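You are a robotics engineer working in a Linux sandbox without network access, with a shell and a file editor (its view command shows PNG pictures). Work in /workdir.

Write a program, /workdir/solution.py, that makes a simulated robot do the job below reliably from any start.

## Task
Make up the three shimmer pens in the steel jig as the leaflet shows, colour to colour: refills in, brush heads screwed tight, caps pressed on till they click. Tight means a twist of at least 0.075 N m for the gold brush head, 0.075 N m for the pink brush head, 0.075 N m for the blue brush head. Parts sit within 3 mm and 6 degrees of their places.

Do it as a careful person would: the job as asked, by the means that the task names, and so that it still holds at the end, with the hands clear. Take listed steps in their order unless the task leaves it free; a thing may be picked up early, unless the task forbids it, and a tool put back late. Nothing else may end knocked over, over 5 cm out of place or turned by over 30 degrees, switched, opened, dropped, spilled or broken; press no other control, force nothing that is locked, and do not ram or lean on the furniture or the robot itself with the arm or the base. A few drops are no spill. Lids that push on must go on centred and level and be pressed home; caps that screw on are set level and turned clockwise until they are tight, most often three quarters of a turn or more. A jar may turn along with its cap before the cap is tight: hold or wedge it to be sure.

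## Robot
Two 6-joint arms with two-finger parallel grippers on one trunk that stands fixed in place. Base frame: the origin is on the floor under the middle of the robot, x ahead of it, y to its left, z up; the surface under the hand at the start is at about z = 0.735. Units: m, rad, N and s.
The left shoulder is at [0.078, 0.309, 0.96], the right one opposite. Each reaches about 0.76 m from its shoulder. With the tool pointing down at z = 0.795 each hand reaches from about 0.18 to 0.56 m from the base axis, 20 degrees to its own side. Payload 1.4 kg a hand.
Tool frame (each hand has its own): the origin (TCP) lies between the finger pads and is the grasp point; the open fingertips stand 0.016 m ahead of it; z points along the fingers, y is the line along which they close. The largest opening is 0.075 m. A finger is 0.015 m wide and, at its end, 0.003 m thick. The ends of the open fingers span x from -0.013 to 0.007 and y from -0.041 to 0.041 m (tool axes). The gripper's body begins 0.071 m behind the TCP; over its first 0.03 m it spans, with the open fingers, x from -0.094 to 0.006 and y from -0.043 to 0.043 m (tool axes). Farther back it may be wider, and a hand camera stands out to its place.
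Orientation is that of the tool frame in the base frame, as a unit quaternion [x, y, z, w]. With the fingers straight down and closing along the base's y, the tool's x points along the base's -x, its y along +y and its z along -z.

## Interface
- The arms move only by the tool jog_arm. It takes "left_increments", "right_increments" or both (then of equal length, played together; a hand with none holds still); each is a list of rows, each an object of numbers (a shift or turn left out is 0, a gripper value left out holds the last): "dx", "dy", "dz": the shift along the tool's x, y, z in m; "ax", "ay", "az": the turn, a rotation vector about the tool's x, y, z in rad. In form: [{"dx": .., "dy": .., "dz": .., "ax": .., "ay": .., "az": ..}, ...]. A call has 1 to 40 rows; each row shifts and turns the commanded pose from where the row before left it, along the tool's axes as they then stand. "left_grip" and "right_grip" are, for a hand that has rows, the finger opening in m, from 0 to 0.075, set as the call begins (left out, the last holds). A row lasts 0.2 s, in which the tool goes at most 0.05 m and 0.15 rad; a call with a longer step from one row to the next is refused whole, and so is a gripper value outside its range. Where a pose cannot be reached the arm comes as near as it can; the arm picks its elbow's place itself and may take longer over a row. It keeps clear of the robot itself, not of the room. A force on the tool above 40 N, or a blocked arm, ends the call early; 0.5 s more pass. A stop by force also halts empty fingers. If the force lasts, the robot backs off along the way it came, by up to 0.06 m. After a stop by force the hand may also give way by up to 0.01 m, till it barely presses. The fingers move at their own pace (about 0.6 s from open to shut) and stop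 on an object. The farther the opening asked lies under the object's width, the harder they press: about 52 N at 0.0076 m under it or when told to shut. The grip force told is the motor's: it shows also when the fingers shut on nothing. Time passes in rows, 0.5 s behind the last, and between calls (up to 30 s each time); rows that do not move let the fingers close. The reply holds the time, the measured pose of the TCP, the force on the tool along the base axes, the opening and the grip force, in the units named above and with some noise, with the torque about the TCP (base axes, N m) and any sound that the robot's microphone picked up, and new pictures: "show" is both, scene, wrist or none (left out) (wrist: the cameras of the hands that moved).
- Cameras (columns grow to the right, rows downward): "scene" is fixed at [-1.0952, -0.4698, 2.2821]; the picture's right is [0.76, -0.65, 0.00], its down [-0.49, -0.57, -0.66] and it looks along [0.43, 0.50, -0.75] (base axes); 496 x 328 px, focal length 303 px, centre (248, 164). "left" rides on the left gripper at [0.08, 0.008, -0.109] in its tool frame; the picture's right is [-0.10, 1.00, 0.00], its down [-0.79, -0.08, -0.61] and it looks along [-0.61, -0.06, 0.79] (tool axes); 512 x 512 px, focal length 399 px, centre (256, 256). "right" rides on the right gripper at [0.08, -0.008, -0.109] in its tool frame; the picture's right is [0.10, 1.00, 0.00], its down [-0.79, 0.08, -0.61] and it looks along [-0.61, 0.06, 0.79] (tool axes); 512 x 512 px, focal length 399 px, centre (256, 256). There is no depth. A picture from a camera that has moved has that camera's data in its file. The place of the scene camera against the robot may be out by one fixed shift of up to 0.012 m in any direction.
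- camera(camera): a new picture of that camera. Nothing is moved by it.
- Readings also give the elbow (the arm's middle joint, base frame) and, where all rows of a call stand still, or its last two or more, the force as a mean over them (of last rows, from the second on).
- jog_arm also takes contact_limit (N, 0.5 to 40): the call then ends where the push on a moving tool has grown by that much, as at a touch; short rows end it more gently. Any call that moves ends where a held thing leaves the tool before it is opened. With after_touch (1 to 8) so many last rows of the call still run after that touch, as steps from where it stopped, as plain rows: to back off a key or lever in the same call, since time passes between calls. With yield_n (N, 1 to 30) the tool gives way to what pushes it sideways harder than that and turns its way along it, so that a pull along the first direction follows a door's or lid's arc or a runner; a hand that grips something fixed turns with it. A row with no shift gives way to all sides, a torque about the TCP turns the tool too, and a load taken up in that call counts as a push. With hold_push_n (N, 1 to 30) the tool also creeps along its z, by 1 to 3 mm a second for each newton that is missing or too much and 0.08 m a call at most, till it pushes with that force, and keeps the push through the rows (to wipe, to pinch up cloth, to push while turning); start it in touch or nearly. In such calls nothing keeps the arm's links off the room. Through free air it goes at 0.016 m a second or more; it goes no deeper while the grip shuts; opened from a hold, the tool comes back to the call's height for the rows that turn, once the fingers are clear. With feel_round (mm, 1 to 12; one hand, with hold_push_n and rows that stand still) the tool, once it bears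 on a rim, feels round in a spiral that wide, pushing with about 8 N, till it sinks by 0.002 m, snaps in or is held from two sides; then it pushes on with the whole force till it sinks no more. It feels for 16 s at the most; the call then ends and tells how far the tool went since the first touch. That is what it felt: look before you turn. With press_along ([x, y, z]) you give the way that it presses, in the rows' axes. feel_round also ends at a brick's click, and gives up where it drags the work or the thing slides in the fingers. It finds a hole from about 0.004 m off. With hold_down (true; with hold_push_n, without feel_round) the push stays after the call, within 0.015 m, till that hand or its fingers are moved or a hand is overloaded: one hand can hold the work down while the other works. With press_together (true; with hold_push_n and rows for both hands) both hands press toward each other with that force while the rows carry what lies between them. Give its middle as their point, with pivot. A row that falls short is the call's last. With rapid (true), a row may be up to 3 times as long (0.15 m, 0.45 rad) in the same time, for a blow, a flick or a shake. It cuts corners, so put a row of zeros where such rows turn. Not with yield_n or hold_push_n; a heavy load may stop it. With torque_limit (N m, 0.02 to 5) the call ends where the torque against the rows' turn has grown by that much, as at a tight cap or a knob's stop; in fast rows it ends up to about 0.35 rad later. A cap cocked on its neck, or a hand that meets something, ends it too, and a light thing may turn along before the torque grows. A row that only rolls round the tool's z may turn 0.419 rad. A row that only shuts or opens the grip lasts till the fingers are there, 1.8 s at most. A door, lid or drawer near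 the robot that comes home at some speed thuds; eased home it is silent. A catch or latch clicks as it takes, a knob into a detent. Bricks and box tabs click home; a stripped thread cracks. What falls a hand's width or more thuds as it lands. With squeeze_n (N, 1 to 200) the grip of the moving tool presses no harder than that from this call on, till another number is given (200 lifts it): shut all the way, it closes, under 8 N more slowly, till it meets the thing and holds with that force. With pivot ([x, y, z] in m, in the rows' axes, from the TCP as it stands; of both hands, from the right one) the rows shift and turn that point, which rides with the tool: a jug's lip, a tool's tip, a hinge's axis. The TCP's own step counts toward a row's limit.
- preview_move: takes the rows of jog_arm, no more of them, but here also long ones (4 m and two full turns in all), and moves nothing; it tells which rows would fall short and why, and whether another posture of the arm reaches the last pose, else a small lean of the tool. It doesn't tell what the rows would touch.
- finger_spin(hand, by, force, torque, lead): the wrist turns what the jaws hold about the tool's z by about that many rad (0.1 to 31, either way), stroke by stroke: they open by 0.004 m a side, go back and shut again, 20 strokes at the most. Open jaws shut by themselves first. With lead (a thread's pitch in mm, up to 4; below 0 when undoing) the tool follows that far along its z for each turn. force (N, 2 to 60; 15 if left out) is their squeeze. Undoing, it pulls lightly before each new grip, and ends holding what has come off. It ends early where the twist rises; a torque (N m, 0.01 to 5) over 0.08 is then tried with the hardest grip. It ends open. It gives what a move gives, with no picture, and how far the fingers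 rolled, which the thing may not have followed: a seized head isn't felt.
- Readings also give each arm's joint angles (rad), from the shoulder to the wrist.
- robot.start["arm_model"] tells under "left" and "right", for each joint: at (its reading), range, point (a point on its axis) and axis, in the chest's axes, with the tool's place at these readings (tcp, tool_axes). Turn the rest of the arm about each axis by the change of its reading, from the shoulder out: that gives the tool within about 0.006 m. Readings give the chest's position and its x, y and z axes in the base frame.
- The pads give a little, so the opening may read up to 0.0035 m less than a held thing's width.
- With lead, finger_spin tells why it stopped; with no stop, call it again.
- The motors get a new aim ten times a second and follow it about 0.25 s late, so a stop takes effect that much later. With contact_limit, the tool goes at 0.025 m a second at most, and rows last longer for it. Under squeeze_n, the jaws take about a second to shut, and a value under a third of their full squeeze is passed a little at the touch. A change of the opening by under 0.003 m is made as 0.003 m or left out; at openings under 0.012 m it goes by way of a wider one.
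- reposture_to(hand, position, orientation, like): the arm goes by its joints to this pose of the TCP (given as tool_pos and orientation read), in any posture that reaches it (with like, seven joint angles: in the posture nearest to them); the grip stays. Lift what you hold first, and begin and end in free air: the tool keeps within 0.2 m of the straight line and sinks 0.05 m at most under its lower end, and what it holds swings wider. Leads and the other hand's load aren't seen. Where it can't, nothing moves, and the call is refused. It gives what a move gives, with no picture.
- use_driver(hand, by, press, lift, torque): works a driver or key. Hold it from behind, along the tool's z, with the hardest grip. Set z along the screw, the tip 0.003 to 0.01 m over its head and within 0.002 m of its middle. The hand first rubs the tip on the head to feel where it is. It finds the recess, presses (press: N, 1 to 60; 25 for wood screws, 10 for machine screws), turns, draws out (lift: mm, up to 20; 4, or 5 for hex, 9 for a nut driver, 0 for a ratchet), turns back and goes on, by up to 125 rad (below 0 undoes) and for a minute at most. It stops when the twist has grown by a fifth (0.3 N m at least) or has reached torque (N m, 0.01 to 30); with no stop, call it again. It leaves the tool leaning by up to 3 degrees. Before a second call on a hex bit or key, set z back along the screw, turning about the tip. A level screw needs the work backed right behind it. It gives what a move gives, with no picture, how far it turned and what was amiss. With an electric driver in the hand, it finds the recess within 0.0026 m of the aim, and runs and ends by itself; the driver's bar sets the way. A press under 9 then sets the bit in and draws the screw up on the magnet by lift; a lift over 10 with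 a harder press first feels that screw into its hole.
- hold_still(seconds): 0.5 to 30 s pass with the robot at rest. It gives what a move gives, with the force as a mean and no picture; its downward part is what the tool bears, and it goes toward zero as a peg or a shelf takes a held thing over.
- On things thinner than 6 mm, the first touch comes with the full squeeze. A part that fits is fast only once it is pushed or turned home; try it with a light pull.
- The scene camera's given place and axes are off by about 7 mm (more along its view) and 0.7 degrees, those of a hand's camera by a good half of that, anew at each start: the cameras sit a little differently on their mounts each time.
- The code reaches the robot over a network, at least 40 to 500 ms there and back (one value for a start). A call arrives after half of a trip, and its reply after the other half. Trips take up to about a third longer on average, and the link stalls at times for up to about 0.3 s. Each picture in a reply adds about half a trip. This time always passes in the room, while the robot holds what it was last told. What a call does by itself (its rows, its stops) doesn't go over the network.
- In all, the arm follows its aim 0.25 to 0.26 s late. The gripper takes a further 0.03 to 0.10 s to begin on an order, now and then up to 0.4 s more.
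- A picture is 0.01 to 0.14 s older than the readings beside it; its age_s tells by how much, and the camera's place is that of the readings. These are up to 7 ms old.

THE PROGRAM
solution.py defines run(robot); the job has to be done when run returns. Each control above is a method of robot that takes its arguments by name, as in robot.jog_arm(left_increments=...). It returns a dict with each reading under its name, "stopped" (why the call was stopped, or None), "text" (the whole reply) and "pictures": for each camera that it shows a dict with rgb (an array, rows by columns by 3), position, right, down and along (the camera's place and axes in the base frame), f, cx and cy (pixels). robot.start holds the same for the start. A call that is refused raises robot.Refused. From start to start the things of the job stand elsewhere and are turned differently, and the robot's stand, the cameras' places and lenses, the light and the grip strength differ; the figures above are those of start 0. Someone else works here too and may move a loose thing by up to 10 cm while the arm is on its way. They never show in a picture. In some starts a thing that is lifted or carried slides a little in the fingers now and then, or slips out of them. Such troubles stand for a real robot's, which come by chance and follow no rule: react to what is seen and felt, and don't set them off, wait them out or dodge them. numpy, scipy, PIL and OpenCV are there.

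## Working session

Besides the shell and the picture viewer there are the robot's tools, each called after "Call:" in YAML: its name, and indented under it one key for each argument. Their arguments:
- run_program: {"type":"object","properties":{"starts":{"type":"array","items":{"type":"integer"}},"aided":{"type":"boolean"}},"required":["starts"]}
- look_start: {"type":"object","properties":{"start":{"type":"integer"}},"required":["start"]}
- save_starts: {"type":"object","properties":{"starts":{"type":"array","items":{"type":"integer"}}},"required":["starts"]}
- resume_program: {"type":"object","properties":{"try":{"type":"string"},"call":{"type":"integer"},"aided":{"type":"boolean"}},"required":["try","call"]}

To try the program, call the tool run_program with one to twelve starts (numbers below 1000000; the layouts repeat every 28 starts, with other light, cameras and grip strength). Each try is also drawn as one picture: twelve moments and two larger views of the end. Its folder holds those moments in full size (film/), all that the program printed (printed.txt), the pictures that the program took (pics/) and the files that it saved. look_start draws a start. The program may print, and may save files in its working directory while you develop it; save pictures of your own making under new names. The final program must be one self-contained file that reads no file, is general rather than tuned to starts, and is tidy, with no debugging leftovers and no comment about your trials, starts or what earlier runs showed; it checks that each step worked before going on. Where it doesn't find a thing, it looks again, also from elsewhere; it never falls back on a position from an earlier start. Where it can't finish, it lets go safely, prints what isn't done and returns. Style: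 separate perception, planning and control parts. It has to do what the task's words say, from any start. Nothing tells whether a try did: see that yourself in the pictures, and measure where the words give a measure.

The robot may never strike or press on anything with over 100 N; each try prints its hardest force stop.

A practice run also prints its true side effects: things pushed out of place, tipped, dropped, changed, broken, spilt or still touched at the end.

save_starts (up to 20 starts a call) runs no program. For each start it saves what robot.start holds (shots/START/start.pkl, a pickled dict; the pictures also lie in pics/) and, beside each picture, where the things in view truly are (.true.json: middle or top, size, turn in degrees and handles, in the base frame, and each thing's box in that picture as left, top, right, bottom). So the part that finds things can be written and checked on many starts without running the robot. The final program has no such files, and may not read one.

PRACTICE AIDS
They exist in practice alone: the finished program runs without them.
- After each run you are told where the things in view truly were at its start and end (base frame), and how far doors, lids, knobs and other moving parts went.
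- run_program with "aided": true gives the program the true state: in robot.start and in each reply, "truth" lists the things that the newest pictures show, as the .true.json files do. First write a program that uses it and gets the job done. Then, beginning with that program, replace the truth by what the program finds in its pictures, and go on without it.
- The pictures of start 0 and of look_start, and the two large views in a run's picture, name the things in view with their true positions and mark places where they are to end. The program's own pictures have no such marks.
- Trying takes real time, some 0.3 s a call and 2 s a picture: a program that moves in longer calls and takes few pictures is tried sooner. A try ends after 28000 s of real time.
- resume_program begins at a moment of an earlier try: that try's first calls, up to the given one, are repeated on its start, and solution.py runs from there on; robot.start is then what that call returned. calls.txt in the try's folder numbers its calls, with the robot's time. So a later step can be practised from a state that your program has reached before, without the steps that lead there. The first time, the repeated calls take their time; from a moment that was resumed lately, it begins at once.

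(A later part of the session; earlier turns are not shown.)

```bash
cd /workdir; wc -l dev/src/*; ls runs | tail -20
```

```text
   141 dev/src/01_geometry.py
   189 dev/src/02_things.py
   175 dev/src/03_kinematics.py
   570 dev/src/04_perception.py
   381 dev/src/05_planning.py
   208 dev/src/07_control.py
   272 dev/src/08_bench.py
   423 dev/src/09_job.py
  2359 total
024_start3
025_start3
026_start3
027_start3
028_start3
029_start3
030_start1
030_start3
031_start0
031_start1
031_start10
031_start11
031_start12
031_start2
031_start4
031_start5
031_start6
031_start7
031_start8
031_start9
```

```bash
cd /workdir; cat dev/src/01_*; cat dev/src/02_*; cat dev/src/03_*
```

```text
"""Make up three shimmer pens in the steel jig: barrels, refills, brush heads, caps.

The arms' own readings are too coarse for this work, so every hand picture is located on the
cutting mat's grid. The "world" frame below is that of the grid, laid as near to the base frame
as it goes. Poses are 4 x 4 matrices; a part's frame has its origin in the middle of its lower
end and its z along its axis. Units: m, rad, N, s.
"""
import functools
import itertools
from dataclasses import dataclass

import cv2
import numpy as np
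from scipy.optimize import lsq_linear
from scipy.spatial import ConvexHull, cKDTree
from scipy.spatial.distance import cdist
from scipy.spatial.transform import Rotation


# ======================================================================================
# Geometry
# ======================================================================================

X, Y, Z = np.eye(3)
DEG = np.pi / 180


def unit(v):
    return v / (np.linalg.norm(v, axis=-1, keepdims=True) + 1e-12)


def wrap(angle, period=2 * np.pi):
    return (angle + period / 2) % period - period / 2


def heading(angle):
    return np.array([np.cos(angle), np.sin(angle), 0.0])


def azimuth(v):
    return np.arctan2(v[1], v[0])


def rot(vector):
    return cv2.Rodrigues(np.asarray(vector, float))[0]


def rotvec(matrix):
    return Rotation.from_matrix(matrix).as_rotvec()


def pose(position=(0, 0, 0), rotation=np.eye(3)):
    T = np.eye(4)
    T[:3, :3], T[:3, 3] = rotation, position
    return T


def inv(T):
    return pose(-T[:3, :3].T @ T[:3, 3], T[:3, :3].T)


def apply(T, points):
    return np.asarray(points) @ T[:3, :3].T + T[:3, 3]


def from_twist(twist):
    return pose(twist[:3], rot(twist[3:]))


def to_twist(T):
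    return np.r_[T[:3, 3], rotvec(T[:3, :3])]


def pose_gap(A, B):
    """The shift and the turn from pose A to pose B, in the axes that both are given in."""
    return np.r_[B[:3, 3] - A[:3, 3], rotvec(B[:3, :3] @ A[:3, :3].T)]


def shifted(T, shift):
    return pose(T[:3, 3] + shift, T[:3, :3])


def turned(T, vector, about):
    """T turned by a rotation vector about a point."""
    R = rot(vector)
    return pose(about + R @ (T[:3, 3] - about), R @ T[:3, :3])


def swing(a, b):
    """The least rotation vector that turns direction a into direction b."""
    normal = np.cross(a, b)
    return unit(normal) * np.arctan2(np.linalg.norm(normal), a @ b)


def blend(A, B, share):
    turn = rotvec(A[:3, :3].T @ B[:3, :3])
    return pose(A[:3, 3] + share * (B[:3, 3] - A[:3, 3]), A[:3, :3] @ rot(share * turn))


def axis_pose(origin, axis):
    return pose(origin, rot(swing(Z, unit(axis))))


def tool_axes(bearing, lean):
    """Fingers closing level and leaning from straight down toward a bearing.

    A positive lean takes the hand camera under the fingers, a negative one over them.
    """
    return rot(bearing * Z) @ rot(-lean * Y) @ np.diag([-1.0, 1.0, -1.0])


class Piece:
    """A convex piece of a thing, with the paint that it shows."""

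    def __init__(self, points, paint=None):
        self.points = np.asarray(points, float)
        self.paint = paint
        self.planes = np.unique(ConvexHull(self.points).equations.round(6), axis=0)

    def distance(self, points):
        """A lower bound of each point's distance, below zero inside."""
        return (points @ self.planes[:, :3].T + self.planes[:, 3]).max(axis=-1)

    def hides(self, eye, points, grow=0.0):
        """Which points lie in or behind the piece, seen from an eye outside it."""
        start = self.planes[:, :3] @ eye + self.planes[:, 3] - grow
        rate = (points - eye) @ self.planes[:, :3].T
        share = -start / np.where(np.abs(rate) < 1e-12, 1e-12, rate)
        enter = np.where(rate < 0, share, 0.0).max(axis=1)
        leave = np.where(rate >= 0, share, 1.0).min(axis=1)
        return (enter < np.minimum(leave, 1.0)) & (start.max() > 0)


def box(xs, ys, zs, paint=None):
    return Piece([(x, y, z) for x in xs for y in ys for z in zs], paint)


def lathe(profile, paint=None, sides=32):
    """A piece turned about z from (height, radius) pairs."""
    angles = np.arange(sides) * 2 * np.pi / sides
    return Piece([r * heading(a) + z * Z for z, r in profile for a in angles], paint)
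# ======================================================================================
# What the things and the hands look like
# ======================================================================================

COLOURS = ("gold", "pink", "blue")
GRID_PITCH = 0.02
DESK_Z = 0.735
MAT_Z = 0.741
JIG_HEIGHT = 0.03
JIG_HALF = (0.032, 0.095)
SOCKET_PITCH = 0.06
SOCKET_DEPTH = 0.0225
TAG_CORNERS = np.array([(-0.0323, 0.0155, 0), (-0.0173, 0.0155, 0), (-0.0173, -0.0155, 0), (-0.0323, -0.0155, 0)])
SOCKET_CORNERS = np.array([0.0125 * heading(-k * 60 * DEG) for k in range(6)])


@dataclass(eq=False)
class Kind:
    """One kind of part. 'body' paint is the pen's own colour."""
    name: str
    length: float
    radius: float
    profile: list
    sides: int = 32

    def __post_init__(self):
        self.pieces = [lathe(rings, paint, self.sides if i == 0 else 32)
                       for i, (paint, rings) in enumerate(self.profile)]
        self.heights = np.arange(0.001, self.length, 0.002)
        rings = np.array([ring for _, rings in self.profile for ring in rings])
        self.radii = np.interp(self.heights, rings[:, 0], rings[:, 1])
        ends = [rings[-1][0] for _, rings in self.profile]
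        self.paints = np.array([self.profile[i][0] for i in np.searchsorted(ends, self.heights)])


BARREL = Kind("barrel", 0.085, 0.009, [
    ("body", [(0.0, 0.0104), (0.077, 0.0104)]),
    ("body", [(0.077, 0.0073), (0.085, 0.0072)])], sides=6)
REFILL = Kind("refill", 0.085, 0.0048, [
    ("body", [(0.0, 0.0048), (0.073, 0.0048)]),
    ("white", [(0.073, 0.0048), (0.085, 0.0048)])])
HEAD = Kind("brush head", 0.0575, 0.011, [
    ("body", [(0.0, 0.0104), (0.002, 0.0109), (0.0205, 0.0109), (0.022, 0.0099)]),
    ("body", [(0.022, 0.0077), (0.030, 0.0077), (0.0345, 0.006), (0.038, 0.0038)]),
    ("metal", [(0.038, 0.0028), (0.043, 0.0028)]),
    ("white", [(0.043, 0.0027), (0.048, 0.003), (0.0575, 0.0004)])])
NOSE_DOWN = 16 * DEG
CAP = Kind("cap", 0.043, 0.0105, [
    ("body", [(0.0, 0.0105), (0.002, 0.0105)]),
    ("metal", [(0.002, 0.0107), (0.006, 0.0107)]),
    ("body", [(0.006, 0.0105), (0.041, 0.0105), (0.043, 0.009)])])


@dataclass
class Fitting:
    """How a kind of part joins a pen, in heights of its lower end over the socket's floor.

    It has to be lined up at each of the mouths, given with their tolerances; it may be let go from
    'release' down, comes to 'rest', and is at 'home' once screwed or pressed. Then the pen looks like 'pen'.
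    """
    mouths: tuple
    release: float
    rest: float
    home: float
    pen: Kind


def pen_kind(*layers):
    """A barrel's body with more pieces on it, each lot raised by so much."""
    profile = BARREL.profile[:1] + [(paint, [(z + height, r) for z, r in rings])
                                    for pieces, height in layers for paint, rings in pieces]
    return Kind("pen", profile[-1][1][-1][0], BARREL.radius, profile, sides=6)


FITTINGS = {
    BARREL: Fitting(((SOCKET_DEPTH, 0.0006),), 0.004, 0.0, 0.0, pen_kind((BARREL.profile[1:], 0.0))),
    REFILL: Fitting(((0.085, 0.0004),), 0.025, 0.012, 0.012,
                    pen_kind((BARREL.profile[1:], 0.0), (REFILL.profile[1:], 0.012))),
    HEAD: Fitting(((0.097, 0.0012), (0.085, 0.0005)), 0.0826, 0.081, 0.077, pen_kind((HEAD.profile, 0.077))),
    CAP: Fitting(((0.1345, 0.002), (0.111, 0.001)), 0.104, 0.1, 0.099,
                 pen_kind((HEAD.profile[:1], 0.077), (CAP.profile, 0.099)))}

JIG_BLOCK = box((-JIG_HALF[0], JIG_HALF[0]), (-JIG_HALF[1], JIG_HALF[1]), (-JIG_HEIGHT, 0.0))

STAND = box((-0.019, 0.019), (-0.03, 0.03), (0.0, 0.022))
BACKDROP = box((0.0, 0.3), (-1.0, 1.0), (0.0, 0.28))

OPEN = 0.075

# Hand, in the tool frame. A finger's y is measured outward from its pad.
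FINGER_PIECES = [
    [(0.0065, y, z) for y, z in ((0, 0.016), (0.003, 0.016), (0, -0.014), (0.0076, -0.014))]
    + [(x, y, z) for x, z, t in ((-0.004, 0.016, 0.003), (-0.031, -0.014, 0.0076)) for y in (0, t)],
    [(x, y, z) for z, back, t in ((-0.014, -0.031, 0.0076), (-0.034, -0.05, 0.016))
     for x in (0.0065, back) for y in (0, t)],
    [(x, y, z) for z, back, t in ((-0.034, -0.05, 0.016), (-0.052, -0.094, 0.024),
                                  (-0.07, -0.094, 0.024))
     for x in (0.0065, back) for y in (0, t)]]
FINGERS = {sign: [Piece(np.array(points) * (1, sign, 1)) for points in FINGER_PIECES]
           for sign in (-1, 1)}
HAND_BODY = [box((-0.094, 0.0065), (-0.05, 0.05), (-0.095, -0.062)),
             box((-0.08, -0.01), (-0.033, 0.033), (-0.2, -0.095)),
             box((-0.01, 0.07), (-0.014, 0.014), (-0.128, -0.114)),
             box((0.062, 0.11), (-0.027, 0.027), (-0.14, -0.095))]
# Edges of a finger that its own camera sees against the background, each from end to end.
FINGER_EDGES = np.array([
    [(0.00616, 0.02455, -0.05366), (0.00616, 0.00738, -0.01263)],
    [(0.00591, 0.00760, -0.01258), (0.00602, 0.00240, 0.01639)],
    [(0.00555, 0.00260, 0.01569), (0.00554, 0.00000, 0.01415)],
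    [(-0.00341, 0.00004, 0.01629), (-0.01717, 0.00004, 0.00115)],
    [(-0.01716, 0.00001, 0.00115), (-0.04053, 0.00160, -0.02469)]])


def hand_solids(tool, opening):
    """The hand's convex pieces, each with its pose."""
    solids = [(piece, tool) for piece in HAND_BODY]
    for sign, pieces in FINGERS.items():
        solids += [(piece, tool @ pose(sign * opening / 2 * Y)) for piece in pieces]
    return solids


@dataclass(eq=False)
class Part:
    kind: Kind
    colour: str
    pose: np.ndarray = None

    def __str__(self):
        return f"{self.colour} {self.kind.name}"

    @property
    def axis(self):
        return self.pose[:3, 2]

    def at(self, height):
        return self.pose[:3, 3] + height * self.axis

    @property
    def middle(self):
        return self.at(self.kind.length / 2)

    @property
    def upright(self):
        return self.axis[2] > 0.8

    def moved(self, by):
        return Part(self.kind, self.colour, by @ self.pose)

    def solids(self):
        return [(piece, self.pose) for piece in self.kind.pieces]

    def rests(self):
        """How a part that is laid down so may come to rest: a head can sink on its nose."""
        if self.kind is not HEAD:
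            return [self]
        edge = self.at(0.021) - HEAD.radius * Z
        return [self, Part(HEAD, self.colour, turned(self.pose, NOSE_DOWN * unit(np.cross(Z, self.axis)), edge))]

    def balls(self):
        """The part as a row of balls: x, y, z, radius."""
        heights, radii = self.kind.heights[1::2], self.kind.radii[1::2]
        inset = np.clip(heights, radii * 0.6, self.kind.length - radii * 0.6)
        return np.c_[self.pose[:3, 3] + inset[:, None] * self.axis, radii]


@dataclass
class Jig:
    """Its frame lies in the middle of its top; each colour's socket is so far along its y."""
    pose: np.ndarray
    sockets: dict

    def socket(self, colour):
        """The frame of a socket's floor."""
        return self.pose @ pose(self.sockets[colour] * Y - SOCKET_DEPTH * Z)

    def solids(self):
        return [(JIG_BLOCK, self.pose)]


@dataclass
class Mat:
    """The cutting mat from corner to corner."""
    low: np.ndarray
    high: np.ndarray

    def floor(self, places, margin=0.0):
        """The height of the mat or the desk at these places."""
        xy = np.asarray(places)[..., :2]
        return np.where(((xy > self.low - margin) & (xy < self.high + margin)).all(axis=-1), MAT_Z, DESK_Z)
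# ======================================================================================
# Arm models: as the motors read it, and as it truly stands
# ======================================================================================

JOINTS = [0, 1, 3, 4, 5, 6]
STIFFNESS = np.array([80.0, 80.0, 80.0, 10.0, 10.0, 10.0])


class Chain:
    """An arm by its readings: a base yaw, three parallel pitch joints, a wrist yaw and a roll."""

    def __init__(self, model, chest):
        self.rest = np.array(model["at"])[JOINTS]
        self.limits = np.array(model["range"])[JOINTS]
        self.points = np.array(model["point"])[JOINTS] + chest
        self.axes = unit(np.array(model["axis"])[JOINTS])
        axes = Rotation.from_matrix(np.array(model["tool_axes"]).T).as_matrix()
        self.rest_tool = pose(np.array(model["tcp"]) + chest, axes)
        yaw, roll = self.axes[4:]
        self.wrist = self.points[5] + roll * ((self.points[4] - self.points[5]) @ roll)
        self.wrist_in_tool = apply(inv(self.rest_tool), self.wrist)
        self.outward = np.cross(self.axes[1], Z)
        self.upper = self._planar(self.points[2] - self.points[1])
        self.fore = self._planar(self.points[3] - self.points[2])
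        self.yaw_terms = self.axes[1] @ roll, self.axes[1] @ np.cross(yaw, roll)

    def _planar(self, v):
        return complex(v[2], v @ self.outward)

    def frames(self, q):
        """The tool's pose, and a point and the direction of each joint's axis."""
        R, t, points, axes = np.eye(3), np.zeros(3), [], []
        for point, axis, turn in zip(self.points, self.axes, q - self.rest):
            points.append(R @ point + t)
            axes.append(R @ axis)
            R = R @ rot(axis * turn)
            t = points[-1] - R @ point
        return pose(t, R) @ self.rest_tool, np.array(points), np.array(axes)

    def forward(self, q):
        return self.frames(q)[0]

    def jacobian(self, q, point=(0, 0, 0)):
        """Of a point given in the tool frame: three rows of shift, three of turn."""
        tool, points, axes = self.frames(q)
        return np.vstack([np.cross(axes, apply(tool, point) - points).T, axes.T])

    def inverse(self, tool):
        """The elbow-up joint angles for a tool pose, or None out of reach."""
        pitch_axis, yaw_axis, roll_axis = self.axes[1], self.axes[4], self.axes[5]
        wrist = apply(tool, self.wrist_in_tool) - self.points[0]
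        base = wrap(azimuth(wrist) - azimuth(self.outward))
        back = rot(-base * Z)
        R = back @ tool[:3, :3] @ self.rest_tool[:3, :3].T
        v = R @ roll_axis
        a, b = self.yaw_terms
        yaw = np.arcsin(np.clip(pitch_axis @ v / np.hypot(a, b) * np.sign(b), -1, 1)) - np.arctan(a / b)
        yawed = rot(yaw * yaw_axis)
        pitch = np.angle(self._planar(v) / self._planar(yawed @ roll_axis))
        pitched = rot(pitch * pitch_axis)
        w = yawed.T @ pitched.T @ R @ yaw_axis
        roll = np.arctan2(np.cross(yaw_axis, w) @ roll_axis, yaw_axis @ w)
        reach = self._planar(back @ wrist + self.points[0] - self.points[1]
                             - pitched @ (self.wrist - self.points[3]))
        cosine = (abs(reach) ** 2 - abs(self.upper) ** 2 - abs(self.fore) ** 2) / (
            2 * abs(self.upper) * abs(self.fore))
        if abs(cosine) >= 1:
            return None
        elbow = np.arccos(cosine) - np.angle(self.fore / self.upper)
        shoulder = np.angle(reach / (self.upper + self.fore * np.exp(1j * elbow)))
        q = self.rest + [base * self.axes[0][2], shoulder, elbow, pitch - shoulder - elbow, yaw, roll]
        q[[3, 5]] = wrap(q[[3, 5]])
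        return q

    def room(self, q):
        """The least angle left to a joint's end, a stretched elbow or a wrist turned square."""
        bend = q[2] - self.rest[2] + np.angle(self.fore / self.upper)
        ends = np.minimum(q - self.limits[:, 0], self.limits[:, 1] - q)
        return min(ends.min(), (bend - 0.2) / 2, ends[4] - 0.3)


class Calibration:
    """Where a tool truly is in the world for given joint readings, learnt from pictures.

    The unknowns: the pose of the arm's base, six joint offsets and the give of two wrist joints
    under the hand's weight.
    """
    SPREAD = np.r_[0.02, 0.02, 0.006, 0.012, 0.015, 0.02, 0.015, 0.015, 0.015, 0.06, 0.06, 0.06,
                   0.003, 0.003]
    USUAL = np.r_[np.zeros(12), 0.007, 0.007]
    BACKLASH = np.array([0.0025, 0.0, 0.0, 0.0028, 0.0034, 0.0022])
    NOISE = np.r_[[0.0006] * 3, [0.002] * 3]
    HAND_WEIGHT, HAND_MIDDLE = 12.0, np.array([-0.04, 0.0, -0.115])

    def __init__(self, chain):
        self.chain = chain
        self.values = self.USUAL.copy()
        self.covariance = np.diag(self.SPREAD ** 2)
        self.sightings = []
        self.last_miss = None

    def _terms(self, q, lead):
        """The joints' turn by backlash, with the aim leading them so far, and the weight's torque on them."""
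        torque = -self.HAND_WEIGHT * self.chain.jacobian(q, self.HAND_MIDDLE)[2]
        return self.BACKLASH * np.tanh((torque - STIFFNESS * lead) / 0.2), torque

    def _model(self, q, slack, torque):
        """The modelled tool pose and its derivatives by the unknowns."""
        true = q + slack + self.values[6:12]
        true[3:5] += self.values[12:] * torque[3:5]
        tool, points, axes = self.chain.frames(true)
        foot = self.chain.points[0]
        base = shifted(turned(np.eye(4), self.values[3:6], foot), self.values[:3])
        joints = np.vstack([np.cross(axes, tool[:3, 3] - points).T, axes.T])
        tilt = np.vstack([np.cross(np.eye(3), tool[:3, 3] - foot).T, np.eye(3)])
        return base @ tool, np.hstack([np.eye(6)[:, :3], tilt, joints, joints[:, 3:5] * torque[3:5]])

    def tool(self, q, lead=0.0):
        tool = self._model(q, *self._terms(q, lead))[0]
        if self.last_miss is None:
            return tool
        where, miss = self.last_miss
        return tool @ from_twist(miss * np.exp(-np.sum((q - where) ** 2) / 0.35 ** 2))

    def joints(self, tool, lead=0.0):
        """The joint readings at which the tool truly has this pose, or None."""
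        q = self.chain.inverse(shifted(tool, -self.values[:3]))
        if q is None:
            q = self.chain.inverse(shifted(tool, -0.04 * unit((tool[:3, 3] - self.chain.points[0]) * (1, 1, 0))))
        for _ in range(3):
            if q is None:
                break
            q = self.chain.inverse(tool @ inv(self.tool(q, lead)) @ self.chain.forward(q))
        return q

    def learn(self, q, lead, tool, doubt):
        """Take in that the tool was seen at this pose, give or take whole cells of the grid.

        Gives the pose in its likeliest cell, or None if it is too unsure or too far off.
        """
        terms = self._terms(q, lead)
        model, derivatives = self._model(q, *terms)
        noise = self.NOISE * np.hypot(1, doubt / 0.0003)
        scatter = derivatives @ self.covariance @ derivatives.T + np.diag(noise ** 2)
        miss = pose_gap(model, tool)
        likely = scatter[:2, 2:] @ np.linalg.solve(scatter[2:, 2:], miss[2:])
        cells = np.r_[likely + wrap(miss[:2] - likely, GRID_PITCH) - miss[:2], 0]
        tool, miss = shifted(tool, cells), miss + np.r_[cells, 0, 0, 0]
        if doubt > 0.001 or miss @ np.linalg.solve(scatter, miss) > 400:
            return None
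        near = [s for s in self.sightings if np.abs(s[0] - q).max() < 0.08]
        if len(near) >= 2:
            self.sightings = [s for s in self.sightings if s is not near[0]]
        self.sightings = self.sightings[-60:] + [(q.copy(), terms, tool, noise)]
        for _ in range(3 if len(self.sightings) < 6 else 1):
            self._refit()
        self.last_miss = q.copy(), to_twist(inv(self._model(q, *terms)[0]) @ tool)
        return tool

    def _refit(self):
        rows, misses = [np.diag(1 / self.SPREAD)], [(self.USUAL - self.values) / self.SPREAD]
        for q, terms, seen, noise in self.sightings:
            model, derivatives = self._model(q, *terms)
            miss = pose_gap(model, seen) / noise
            trust = 1 / np.sqrt(1 + miss @ miss / 30) if len(self.sightings) >= 6 else 1.0
            rows.append(trust * derivatives / noise[:, None])
            misses.append(trust * miss)
        rows = np.vstack(rows)
        self.covariance = np.linalg.inv(rows.T @ rows)
        self.values += self.covariance @ rows.T @ np.concatenate(misses)

    def move_world(self, shift):
        """Count the grid's cells from another crossing."""
        self.values[:3] += shift
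        self.sightings = [(q, terms, shifted(tool, shift), noise) for q, terms, tool, noise in self.sightings]
```

```bash
cd /workdir; cat dev/src/04_* | head -330
```

```text
# ======================================================================================
# Perception
# ======================================================================================

MAT_RGB = np.array([104.0, 125.0, 106.0])


def sample(image, uv):
    """Bilinear values at picture points; a pixel's middle is at +0.5."""
    flat = np.asarray(uv, np.float32).reshape(-1, 2) - 0.5
    padded = np.vstack([flat, np.zeros((-len(flat) % 512, 2), np.float32)]).reshape(-1, 512, 2)
    values = cv2.remap(image, padded[..., 0], padded[..., 1], cv2.INTER_LINEAR,
                       borderMode=cv2.BORDER_REPLICATE)
    return values.reshape((-1,) + image.shape[2:])[:len(flat)].reshape(uv.shape[:-1] + image.shape[2:])


def ramp(value, low, high):
    return np.clip((value - low) / (high - low), 0, 1)


def paint_likeness(rgb, paint):
    """From 0 to 1: how much white-balanced colours look like a paint."""
    r, g, b = np.moveaxis(rgb, -1, 0)
    top = rgb.max(axis=-1) + 6
    if paint == "blue":
        like = ramp((b - r) / top, -0.12, 0.08) * ramp((b - g) / top, -0.04, 0.08)
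    elif paint == "pink":
        like = ramp((r - g) / top, 0.14, 0.28) * ramp((b - g) / top, -0.17, -0.08)
    elif paint == "gold":
        like = ramp((g - b) / top, 0.33, 0.4) * ramp((r - g) / top, -0.02, 0.08)
    elif paint == "mat":
        like = ramp((g - r) / top, 0.05, 0.1) * ramp((g - b) / top, 0.04, 0.09)
    elif paint == "dark":
        return ramp(top, 105, 70)
    elif paint == "black":
        return ramp(top, 91, 66)
    else:
        like = ramp(np.abs((b - r) / top + 0.1), 0.23, 0.15) * ramp((r - g) / top, -0.08, -0.02) * ramp(top, 60, 95)
    return like * ramp(top, 22, 40)


def picture_pose(picture):
    axes = np.column_stack([picture["right"], picture["down"], picture["along"]])
    return pose(picture["position"], Rotation.from_matrix(axes).as_matrix())


class View:
    """One hand picture with the camera's true pose in the world."""

    def __init__(self, picture, camera):
        self.rgb = picture["rgb"].astype(np.float32)
        self.focal = picture["f"]
        self.centre = np.array([picture["cx"], picture["cy"]])
        self.size = np.array(self.rgb.shape[1::-1])
        self.camera = camera
        self.hands = []
        self.doubt = np.inf
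        self._maps = {}

    @property
    def eye(self):
        return self.camera[:3, 3]

    @property
    def on_grid(self):
        return self.doubt < np.inf

    def move(self, shift):
        self.camera = shifted(self.camera, shift)
        self.hands = [(piece, shifted(where, shift)) for piece, where in self.hands]

    def project(self, points):
        local = (points - self.eye) @ self.camera[:3, :3]
        return local[..., :2] / np.maximum(local[..., 2:], 1e-3) * self.focal + self.centre

    def own_rays(self, uv):
        return np.c_[(uv - self.centre) / self.focal, np.ones(len(uv))]

    def on_plane(self, uv, z):
        rays = self.own_rays(uv) @ self.camera[:3, :3].T
        return self.eye + rays * ((z - self.eye[2]) / np.minimum(rays[:, 2:], -1e-6))

    def within(self, uv, margin=2):
        return ((uv > margin) & (uv < self.size - margin)).all(axis=-1)

    def paint_map(self, paint):
        if paint not in self._maps:
            like = paint_likeness(cv2.GaussianBlur(self.rgb, (0, 0), 0.7), paint)
            self._maps[paint] = like.astype(np.float32)
        return self._maps[paint]

    def open_map(self):
        """1 where no hand is in the way."""
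        if "open" not in self._maps:
            mask = np.ones(self.size[::-1], np.uint8)
            for piece, where in self.hands:
                points = apply(where, piece.points)
                if ((points - self.eye) @ self.camera[:3, 2]).min() > 0.01:
                    cv2.fillConvexPoly(mask, cv2.convexHull(self.project(points).astype(np.int32)), 0)
            mask[[0, -1]] = mask[:, [0, -1]] = 0
            self._maps["open"] = cv2.erode(mask, np.ones((5, 5), np.uint8)).astype(np.float32)
        return self._maps["open"]


# ---- the camera's pose from the mat's grid ----

def grid_ridges(rgb):
    """Points on thin bright lines over green, their normals, and the green beside them."""
    grey = cv2.GaussianBlur(rgb.mean(axis=2), (0, 0), 1.1)
    gx, gy = cv2.Sobel(grey, -1, 1, 0, ksize=1) / 2, cv2.Sobel(grey, -1, 0, 1, ksize=1) / 2
    xx, yy = cv2.Sobel(grey, -1, 2, 0, ksize=1), cv2.Sobel(grey, -1, 0, 2, ksize=1)
    xy = cv2.Sobel(gx, -1, 0, 1, ksize=1) / 2
    root = np.hypot(xx - yy, 2 * xy)
    across, along = (xx + yy - root) / 2, (xx + yy + root) / 2
    ridge = (across < -1.0) & (np.abs(along) < -0.5 * across)
    ridge[:4] = ridge[-4:] = ridge[:, :4] = ridge[:, -4:] = False
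    v, u = np.nonzero(ridge)
    if len(u) < 100:
        return None
    angle = np.arctan2(*[cv2.GaussianBlur(c * ridge, (0, 0), 2.2)[v, u] for c in (-2 * xy, yy - xx)]) / 2
    normal = np.c_[np.cos(angle), np.sin(angle)]
    offset = normal * (-(gx[v, u] * normal[:, 0] + gy[v, u] * normal[:, 1]) / across[v, u])[:, None]
    uv = np.c_[u, v] + 0.5 + offset
    smooth = cv2.GaussianBlur(rgb, (0, 0), 0.9)
    sides = sample(smooth, np.array([uv + 3.5 * normal, uv - 3.5 * normal]))
    r, g, b = np.moveaxis(sides, -1, 0)
    level = sides.mean(axis=2)
    keep = (((g > 1.05 * r + 2) & (g > 0.85 * b) & (g > 30)).all(axis=0) & (np.abs(offset) <= 0.55).all(axis=1)
            & (np.abs(level[0] - level[1]) < 0.8 * (grey[v, u] - level.mean(axis=0)) + 2))
    uv, normal, green = uv[keep], normal[keep], sides.mean(axis=0)[keep]
    if len(uv) < 100:
        return None
    i, j = cKDTree(uv).query_pairs(16, output_type="ndarray").T
    alike = np.abs((normal[i] * normal[j]).sum(axis=1)) > 0.93
    i, j = np.r_[i[alike], j[alike]], np.r_[j[alike], i[alike]]
    dx, dy = (uv[j] - uv[i]).T
    for width in (2.2, 0.9):
        inside = np.abs(dx * normal[i, 0] + dy * normal[i, 1]) < width
        n, sx, sy, xx, yy, xy = [np.bincount(i, inside * term, len(uv))
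                                 for term in (1.0, dx, dy, dx * dx, dy * dy, dx * dy)]
        xx, yy, xy = xx - sx * sx / (n + 1), yy - sy * sy / (n + 1), xy - sx * sy / (n + 1)
        angle = np.arctan2(2 * xy, xx - yy) / 2
        normal = np.c_[-np.sin(angle), np.cos(angle)]
    long = xx + yy > 300
    return uv[long], normal[long], green[long]


def weighted_step(jacobian, residual, weight, damping):
    weighted = (jacobian * weight[:, None]).T
    information = weighted @ jacobian + damping
    return -np.linalg.solve(information, weighted @ residual), information


def locate_on_grid(view):
    """The camera pose nearest to the view's own that fits the grid, how sure it is (m), and the
    mat's colour; or None."""
    found = grid_ridges(view.rgb)
    if found is None or len(found[0]) < 200:
        return None
    uv, normal, green = found
    rays = view.own_rays(uv)
    planes = unit(np.cross(rays, np.c_[-normal[:, 1], normal[:, 0], np.zeros(len(uv))]))
    R, eye = view.camera[:3, :3], view.eye.copy()
    for scale in (0.2, 0.12, 0.08, 0.05, 0.03, 0.02, 0.015, 0.015):
        world = planes @ R.T
        runs = (np.abs(world[:, 1]) < np.abs(world[:, 0])).astype(int)
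        miss = world[np.arange(len(runs)), runs]
        step, _ = weighted_step(np.cross(world, np.eye(3)[runs]), miss,
                                (1 + (miss / scale) ** 2) ** -2, 0.03 * np.eye(3))
        R = rot(step) @ R
    keep = (np.abs(miss) < 0.05) & (rays @ R[2] < -0.15)
    rays, runs, green = rays[keep], runs[keep], green[keep]
    if np.bincount(runs, minlength=2).min() < 40:
        return None
    crossed, index, lines = 1 - runs, np.arange(len(runs)), np.eye(3)[runs]
    world = unit(rays @ R.T)
    slope, weight = world[index, crossed] / -world[:, 2], world[:, 2] ** 4
    heights = eye[2] - MAT_Z + np.arange(-0.025, 0.025, 0.0007)
    waves = np.array([np.exp(2j * np.pi / GRID_PITCH * np.outer(heights, slope[own])) @ weight[own]
                      / weight[own].sum() for own in (crossed == 0, crossed == 1)])
    best = np.abs(waves).sum(axis=0).argmax()
    eye = np.r_[-np.angle(waves[:, best]) * GRID_PITCH / (2 * np.pi), heights[best] + MAT_Z]
    for scale in (4, 3, 2, 1.5, 1, 0.7, 0.5, 0.4, 0.4, 0.4):
        world = rays @ R.T
        to_line = world * ((MAT_Z - eye[2]) / world[:, 2:])
        to_line[index, crossed] -= wrap((eye + to_line)[index, crossed], GRID_PITCH)
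        plane = np.cross(to_line, lines)
        per_pixel = np.linalg.norm((plane @ R)[:, :2], axis=1) / view.focal
        miss = (plane * world).sum(axis=1) / per_pixel
        jacobian = np.c_[np.cross(world, lines), np.cross(world, plane)] / per_pixel[:, None]
        step, information = weighted_step(jacobian, miss, (1 + (miss / scale) ** 2) ** -2, 10 * np.eye(6))
        eye, R = eye + step[:3], rot(step[3:]) @ R
    fits = np.abs(miss) < 0.7
    if min(fits[runs == 0].mean(), fits[runs == 1].mean()) < 0.75:
        return None
    eye[:2] = view.eye[:2] + wrap(eye[:2] - view.eye[:2], GRID_PITCH)
    doubt = np.sqrt(np.trace(np.linalg.inv(information)[:3, :3]))
    return pose(eye, R), doubt, np.median(green[fits], axis=0)


# ---- fitting outlines to edges ----

def find_edges(view, uv, normal, reach, paint):
    """How far along each outward normal the edge of a paint lies, and whether one was found."""
    steps = np.arange(-reach - 2.5, reach + 2.6, 0.5)
    tangent = np.c_[-normal[:, 1], normal[:, 0]]
    line = uv[:, None] + steps[:, None] * normal[:, None]
    profile = np.mean([sample(view.rgb, line + k * tangent[:, None]) for k in (-1, 0, 1)], axis=0)
    change = profile[:, 2:] - profile[:, :-2]
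    grey = change.mean(axis=2, keepdims=True)
    strength = np.sqrt(grey[..., 0] ** 2 + 1.5 * ((change - grey) ** 2).sum(axis=2))
    like = paint_likeness(profile, paint)
    middle, offsets = strength[:, 4:-4], steps[5:-5]
    before = np.maximum(like[:, 1:-9], like[:, :-10])
    after = np.minimum(like[:, 9:-1], like[:, 10:])
    peak = (middle >= strength[:, 3:-5]) & (middle >= strength[:, 5:-3])
    score = peak * np.sqrt(middle) * np.maximum(before - 0.8 * after, 0) * np.exp(-0.5 * (offsets / reach) ** 2)
    best, rows = score.argmax(axis=1), np.arange(len(uv))
    around = np.arange(-2, 3)
    mass = np.maximum(strength[rows[:, None], best[:, None] + 4 + around] - 0.5 * middle[rows, best, None], 0)
    return offsets[best] + 0.5 * (mass @ around) / (mass.sum(axis=1) + 1e-6), score[rows, best] > 0.9


def along_segments(view, starts, ends, spacing):
    """Points spaced evenly in the picture along a chain of segments, with their normals."""
    span = view.project(ends) - view.project(starts)
    lengths = np.linalg.norm(span, axis=1)
    edges = np.r_[0, np.cumsum(lengths)]
    marks = np.arange(spacing / 2, min(edges[-1], 4000), spacing)
    i = np.searchsorted(edges, marks) - 1
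    share = ((marks - edges[i]) / lengths[i])[:, None]
    return starts[i] + share * (ends[i] - starts[i]), unit(span[i] @ [[0, -1], [1, 0]])


def unhidden(view, points, blockers):
    """Which points the view shows; blockers are (piece, pose, margin)."""
    seen = view.within(view.project(points), 6)
    for piece, where, grow in blockers:
        if seen.any():
            local = inv(where)
            seen[seen] = ~piece.hides(apply(local, view.eye), apply(local, points[seen]), grow)
    return seen


def outline(view, piece, where, blockers):
    """Points on a piece's outline that the view can see, with their outward normals."""
    points = apply(where, piece.points)
    hull = points[cv2.convexHull(view.project(points).astype(np.float32), returnPoints=False)[:, 0]]
    points, normals = along_segments(view, hull, np.roll(hull, -1, axis=0), 2.5)
    seen = unhidden(view, points, [b for b in blockers if b[0] is not piece or b[1] is not where])
    return points[seen], normals[seen]


@dataclass
class Fit:
    pose: np.ndarray
    support: float
    count: int

    def unless(self, other):
        """This fit, unless another is clearly better."""
        return other if other.count > 1.15 * self.count else self


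def fit_pose(marks, start, spread, pivot, reaches):
    """Move a thing from 'start' till its marks lie on edges in the pictures.

    marks(pose) lists (view, points, normals, paint). 'spread' says how far the thing may shift
    and turn about the pivot, along and about the world's axes, as six figures or a covariance.
    """
    spread = np.asarray(spread, float)
    prior = np.linalg.inv(spread) if spread.ndim == 2 else np.diag(spread ** -2)
    twist, where = np.zeros(6), start
    support = count = 0
    for reach in reaches:
        rows, gaps, asked = [], [], 0
        for view, points, normals, paint in marks(where):
            asked += len(points)
            if not len(points):
                continue
            gap, found = find_edges(view, view.project(points), normals, reach, paint)
            local = (points - view.eye) @ view.camera[:3, :3]
            pull = np.c_[normals, -(normals * local[:, :2]).sum(axis=1) / local[:, 2]]
            pull = (pull * view.focal / local[:, 2:]) @ view.camera[:3, :3].T
            rows.append(np.c_[pull, np.cross(points - pivot - twist[:3], pull), np.ones(len(pull))][found])
            gaps.append(gap[found])
        if sum(map(len, gaps)) < 8:
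            return Fit(start, 0.0, 0)
        rows, gaps = np.vstack(rows), np.concatenate(gaps)
        step, full_prior = np.zeros(7), np.diag(np.r_[np.zeros(6), 0.1 ** -2])
        full_prior[:6, :6] = prior
        for scale in (reach, reach / 2, max(reach / 4, 0.5), max(reach / 6, 0.5)):
            weighted = rows.T * (1 + ((gaps - rows @ step) / scale) ** 2) ** -2 / 0.8 ** 2
            step = np.linalg.solve(weighted @ rows + full_prior, weighted @ gaps - full_prior @ np.r_[twist, 0])
        twist = twist + step[:6]
        where = shifted(turned(start, twist[3:], pivot), twist[:3])
        count = int((np.abs(gaps - rows @ step) < 1.0).sum())
        support = count / asked
    return Fit(where, support, count)


def fit_part(part, views, spread, blockers=(), reaches=(7, 4, 2.5, 2), pivot=None):
    """Fit a part's outline in some views; blockers are the solids that may hide it."""
    def marks(where):
        own = [(piece, where, -0.0001) for piece in part.kind.pieces]
        others = [(piece, at, 0.0005) for piece, at in blockers]
        for view in views:
            hands = [(piece, at, 0.0) for piece, at in view.hands]
            for piece in part.kind.pieces:
                if piece.paint != "metal":
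                    paint = part.colour if piece.paint == "body" else piece.paint
                    yield view, *outline(view, piece, where, own + others + hands), paint
    return fit_pose(marks, part.pose, spread, part.middle if pivot is None else pivot, reaches)


def fit_mount(shots, mount):
    """The camera's pose in the tool frame, from (picture, opening) pairs that show bare fingers."""
    views = [(View(picture, mount), opening) for picture, opening in shots]

    def marks(where):
        for view, opening in views:
            for sign in (-1, 1):
                edges = apply(where, (FINGER_EDGES + opening / 2 * Y) * (1, sign, 1))
                for edge in edges:
                    margin = 0.12 * (edge[1] - edge[0])
                    points, normals = along_segments(view, edge[:1] + margin, edge[1:] - margin, 2.0)
                    seen = view.within(view.project(points), 12)
                    yield view, points[seen], -sign * normals[seen], "black"
    fit = fit_pose(marks, np.eye(4), [0.004] * 3 + [0.006] * 3, mount[:3, 3], (24, 14, 8, 4, 2.5, 2))
    return inv(fit.pose) @ mount, fit.support
```

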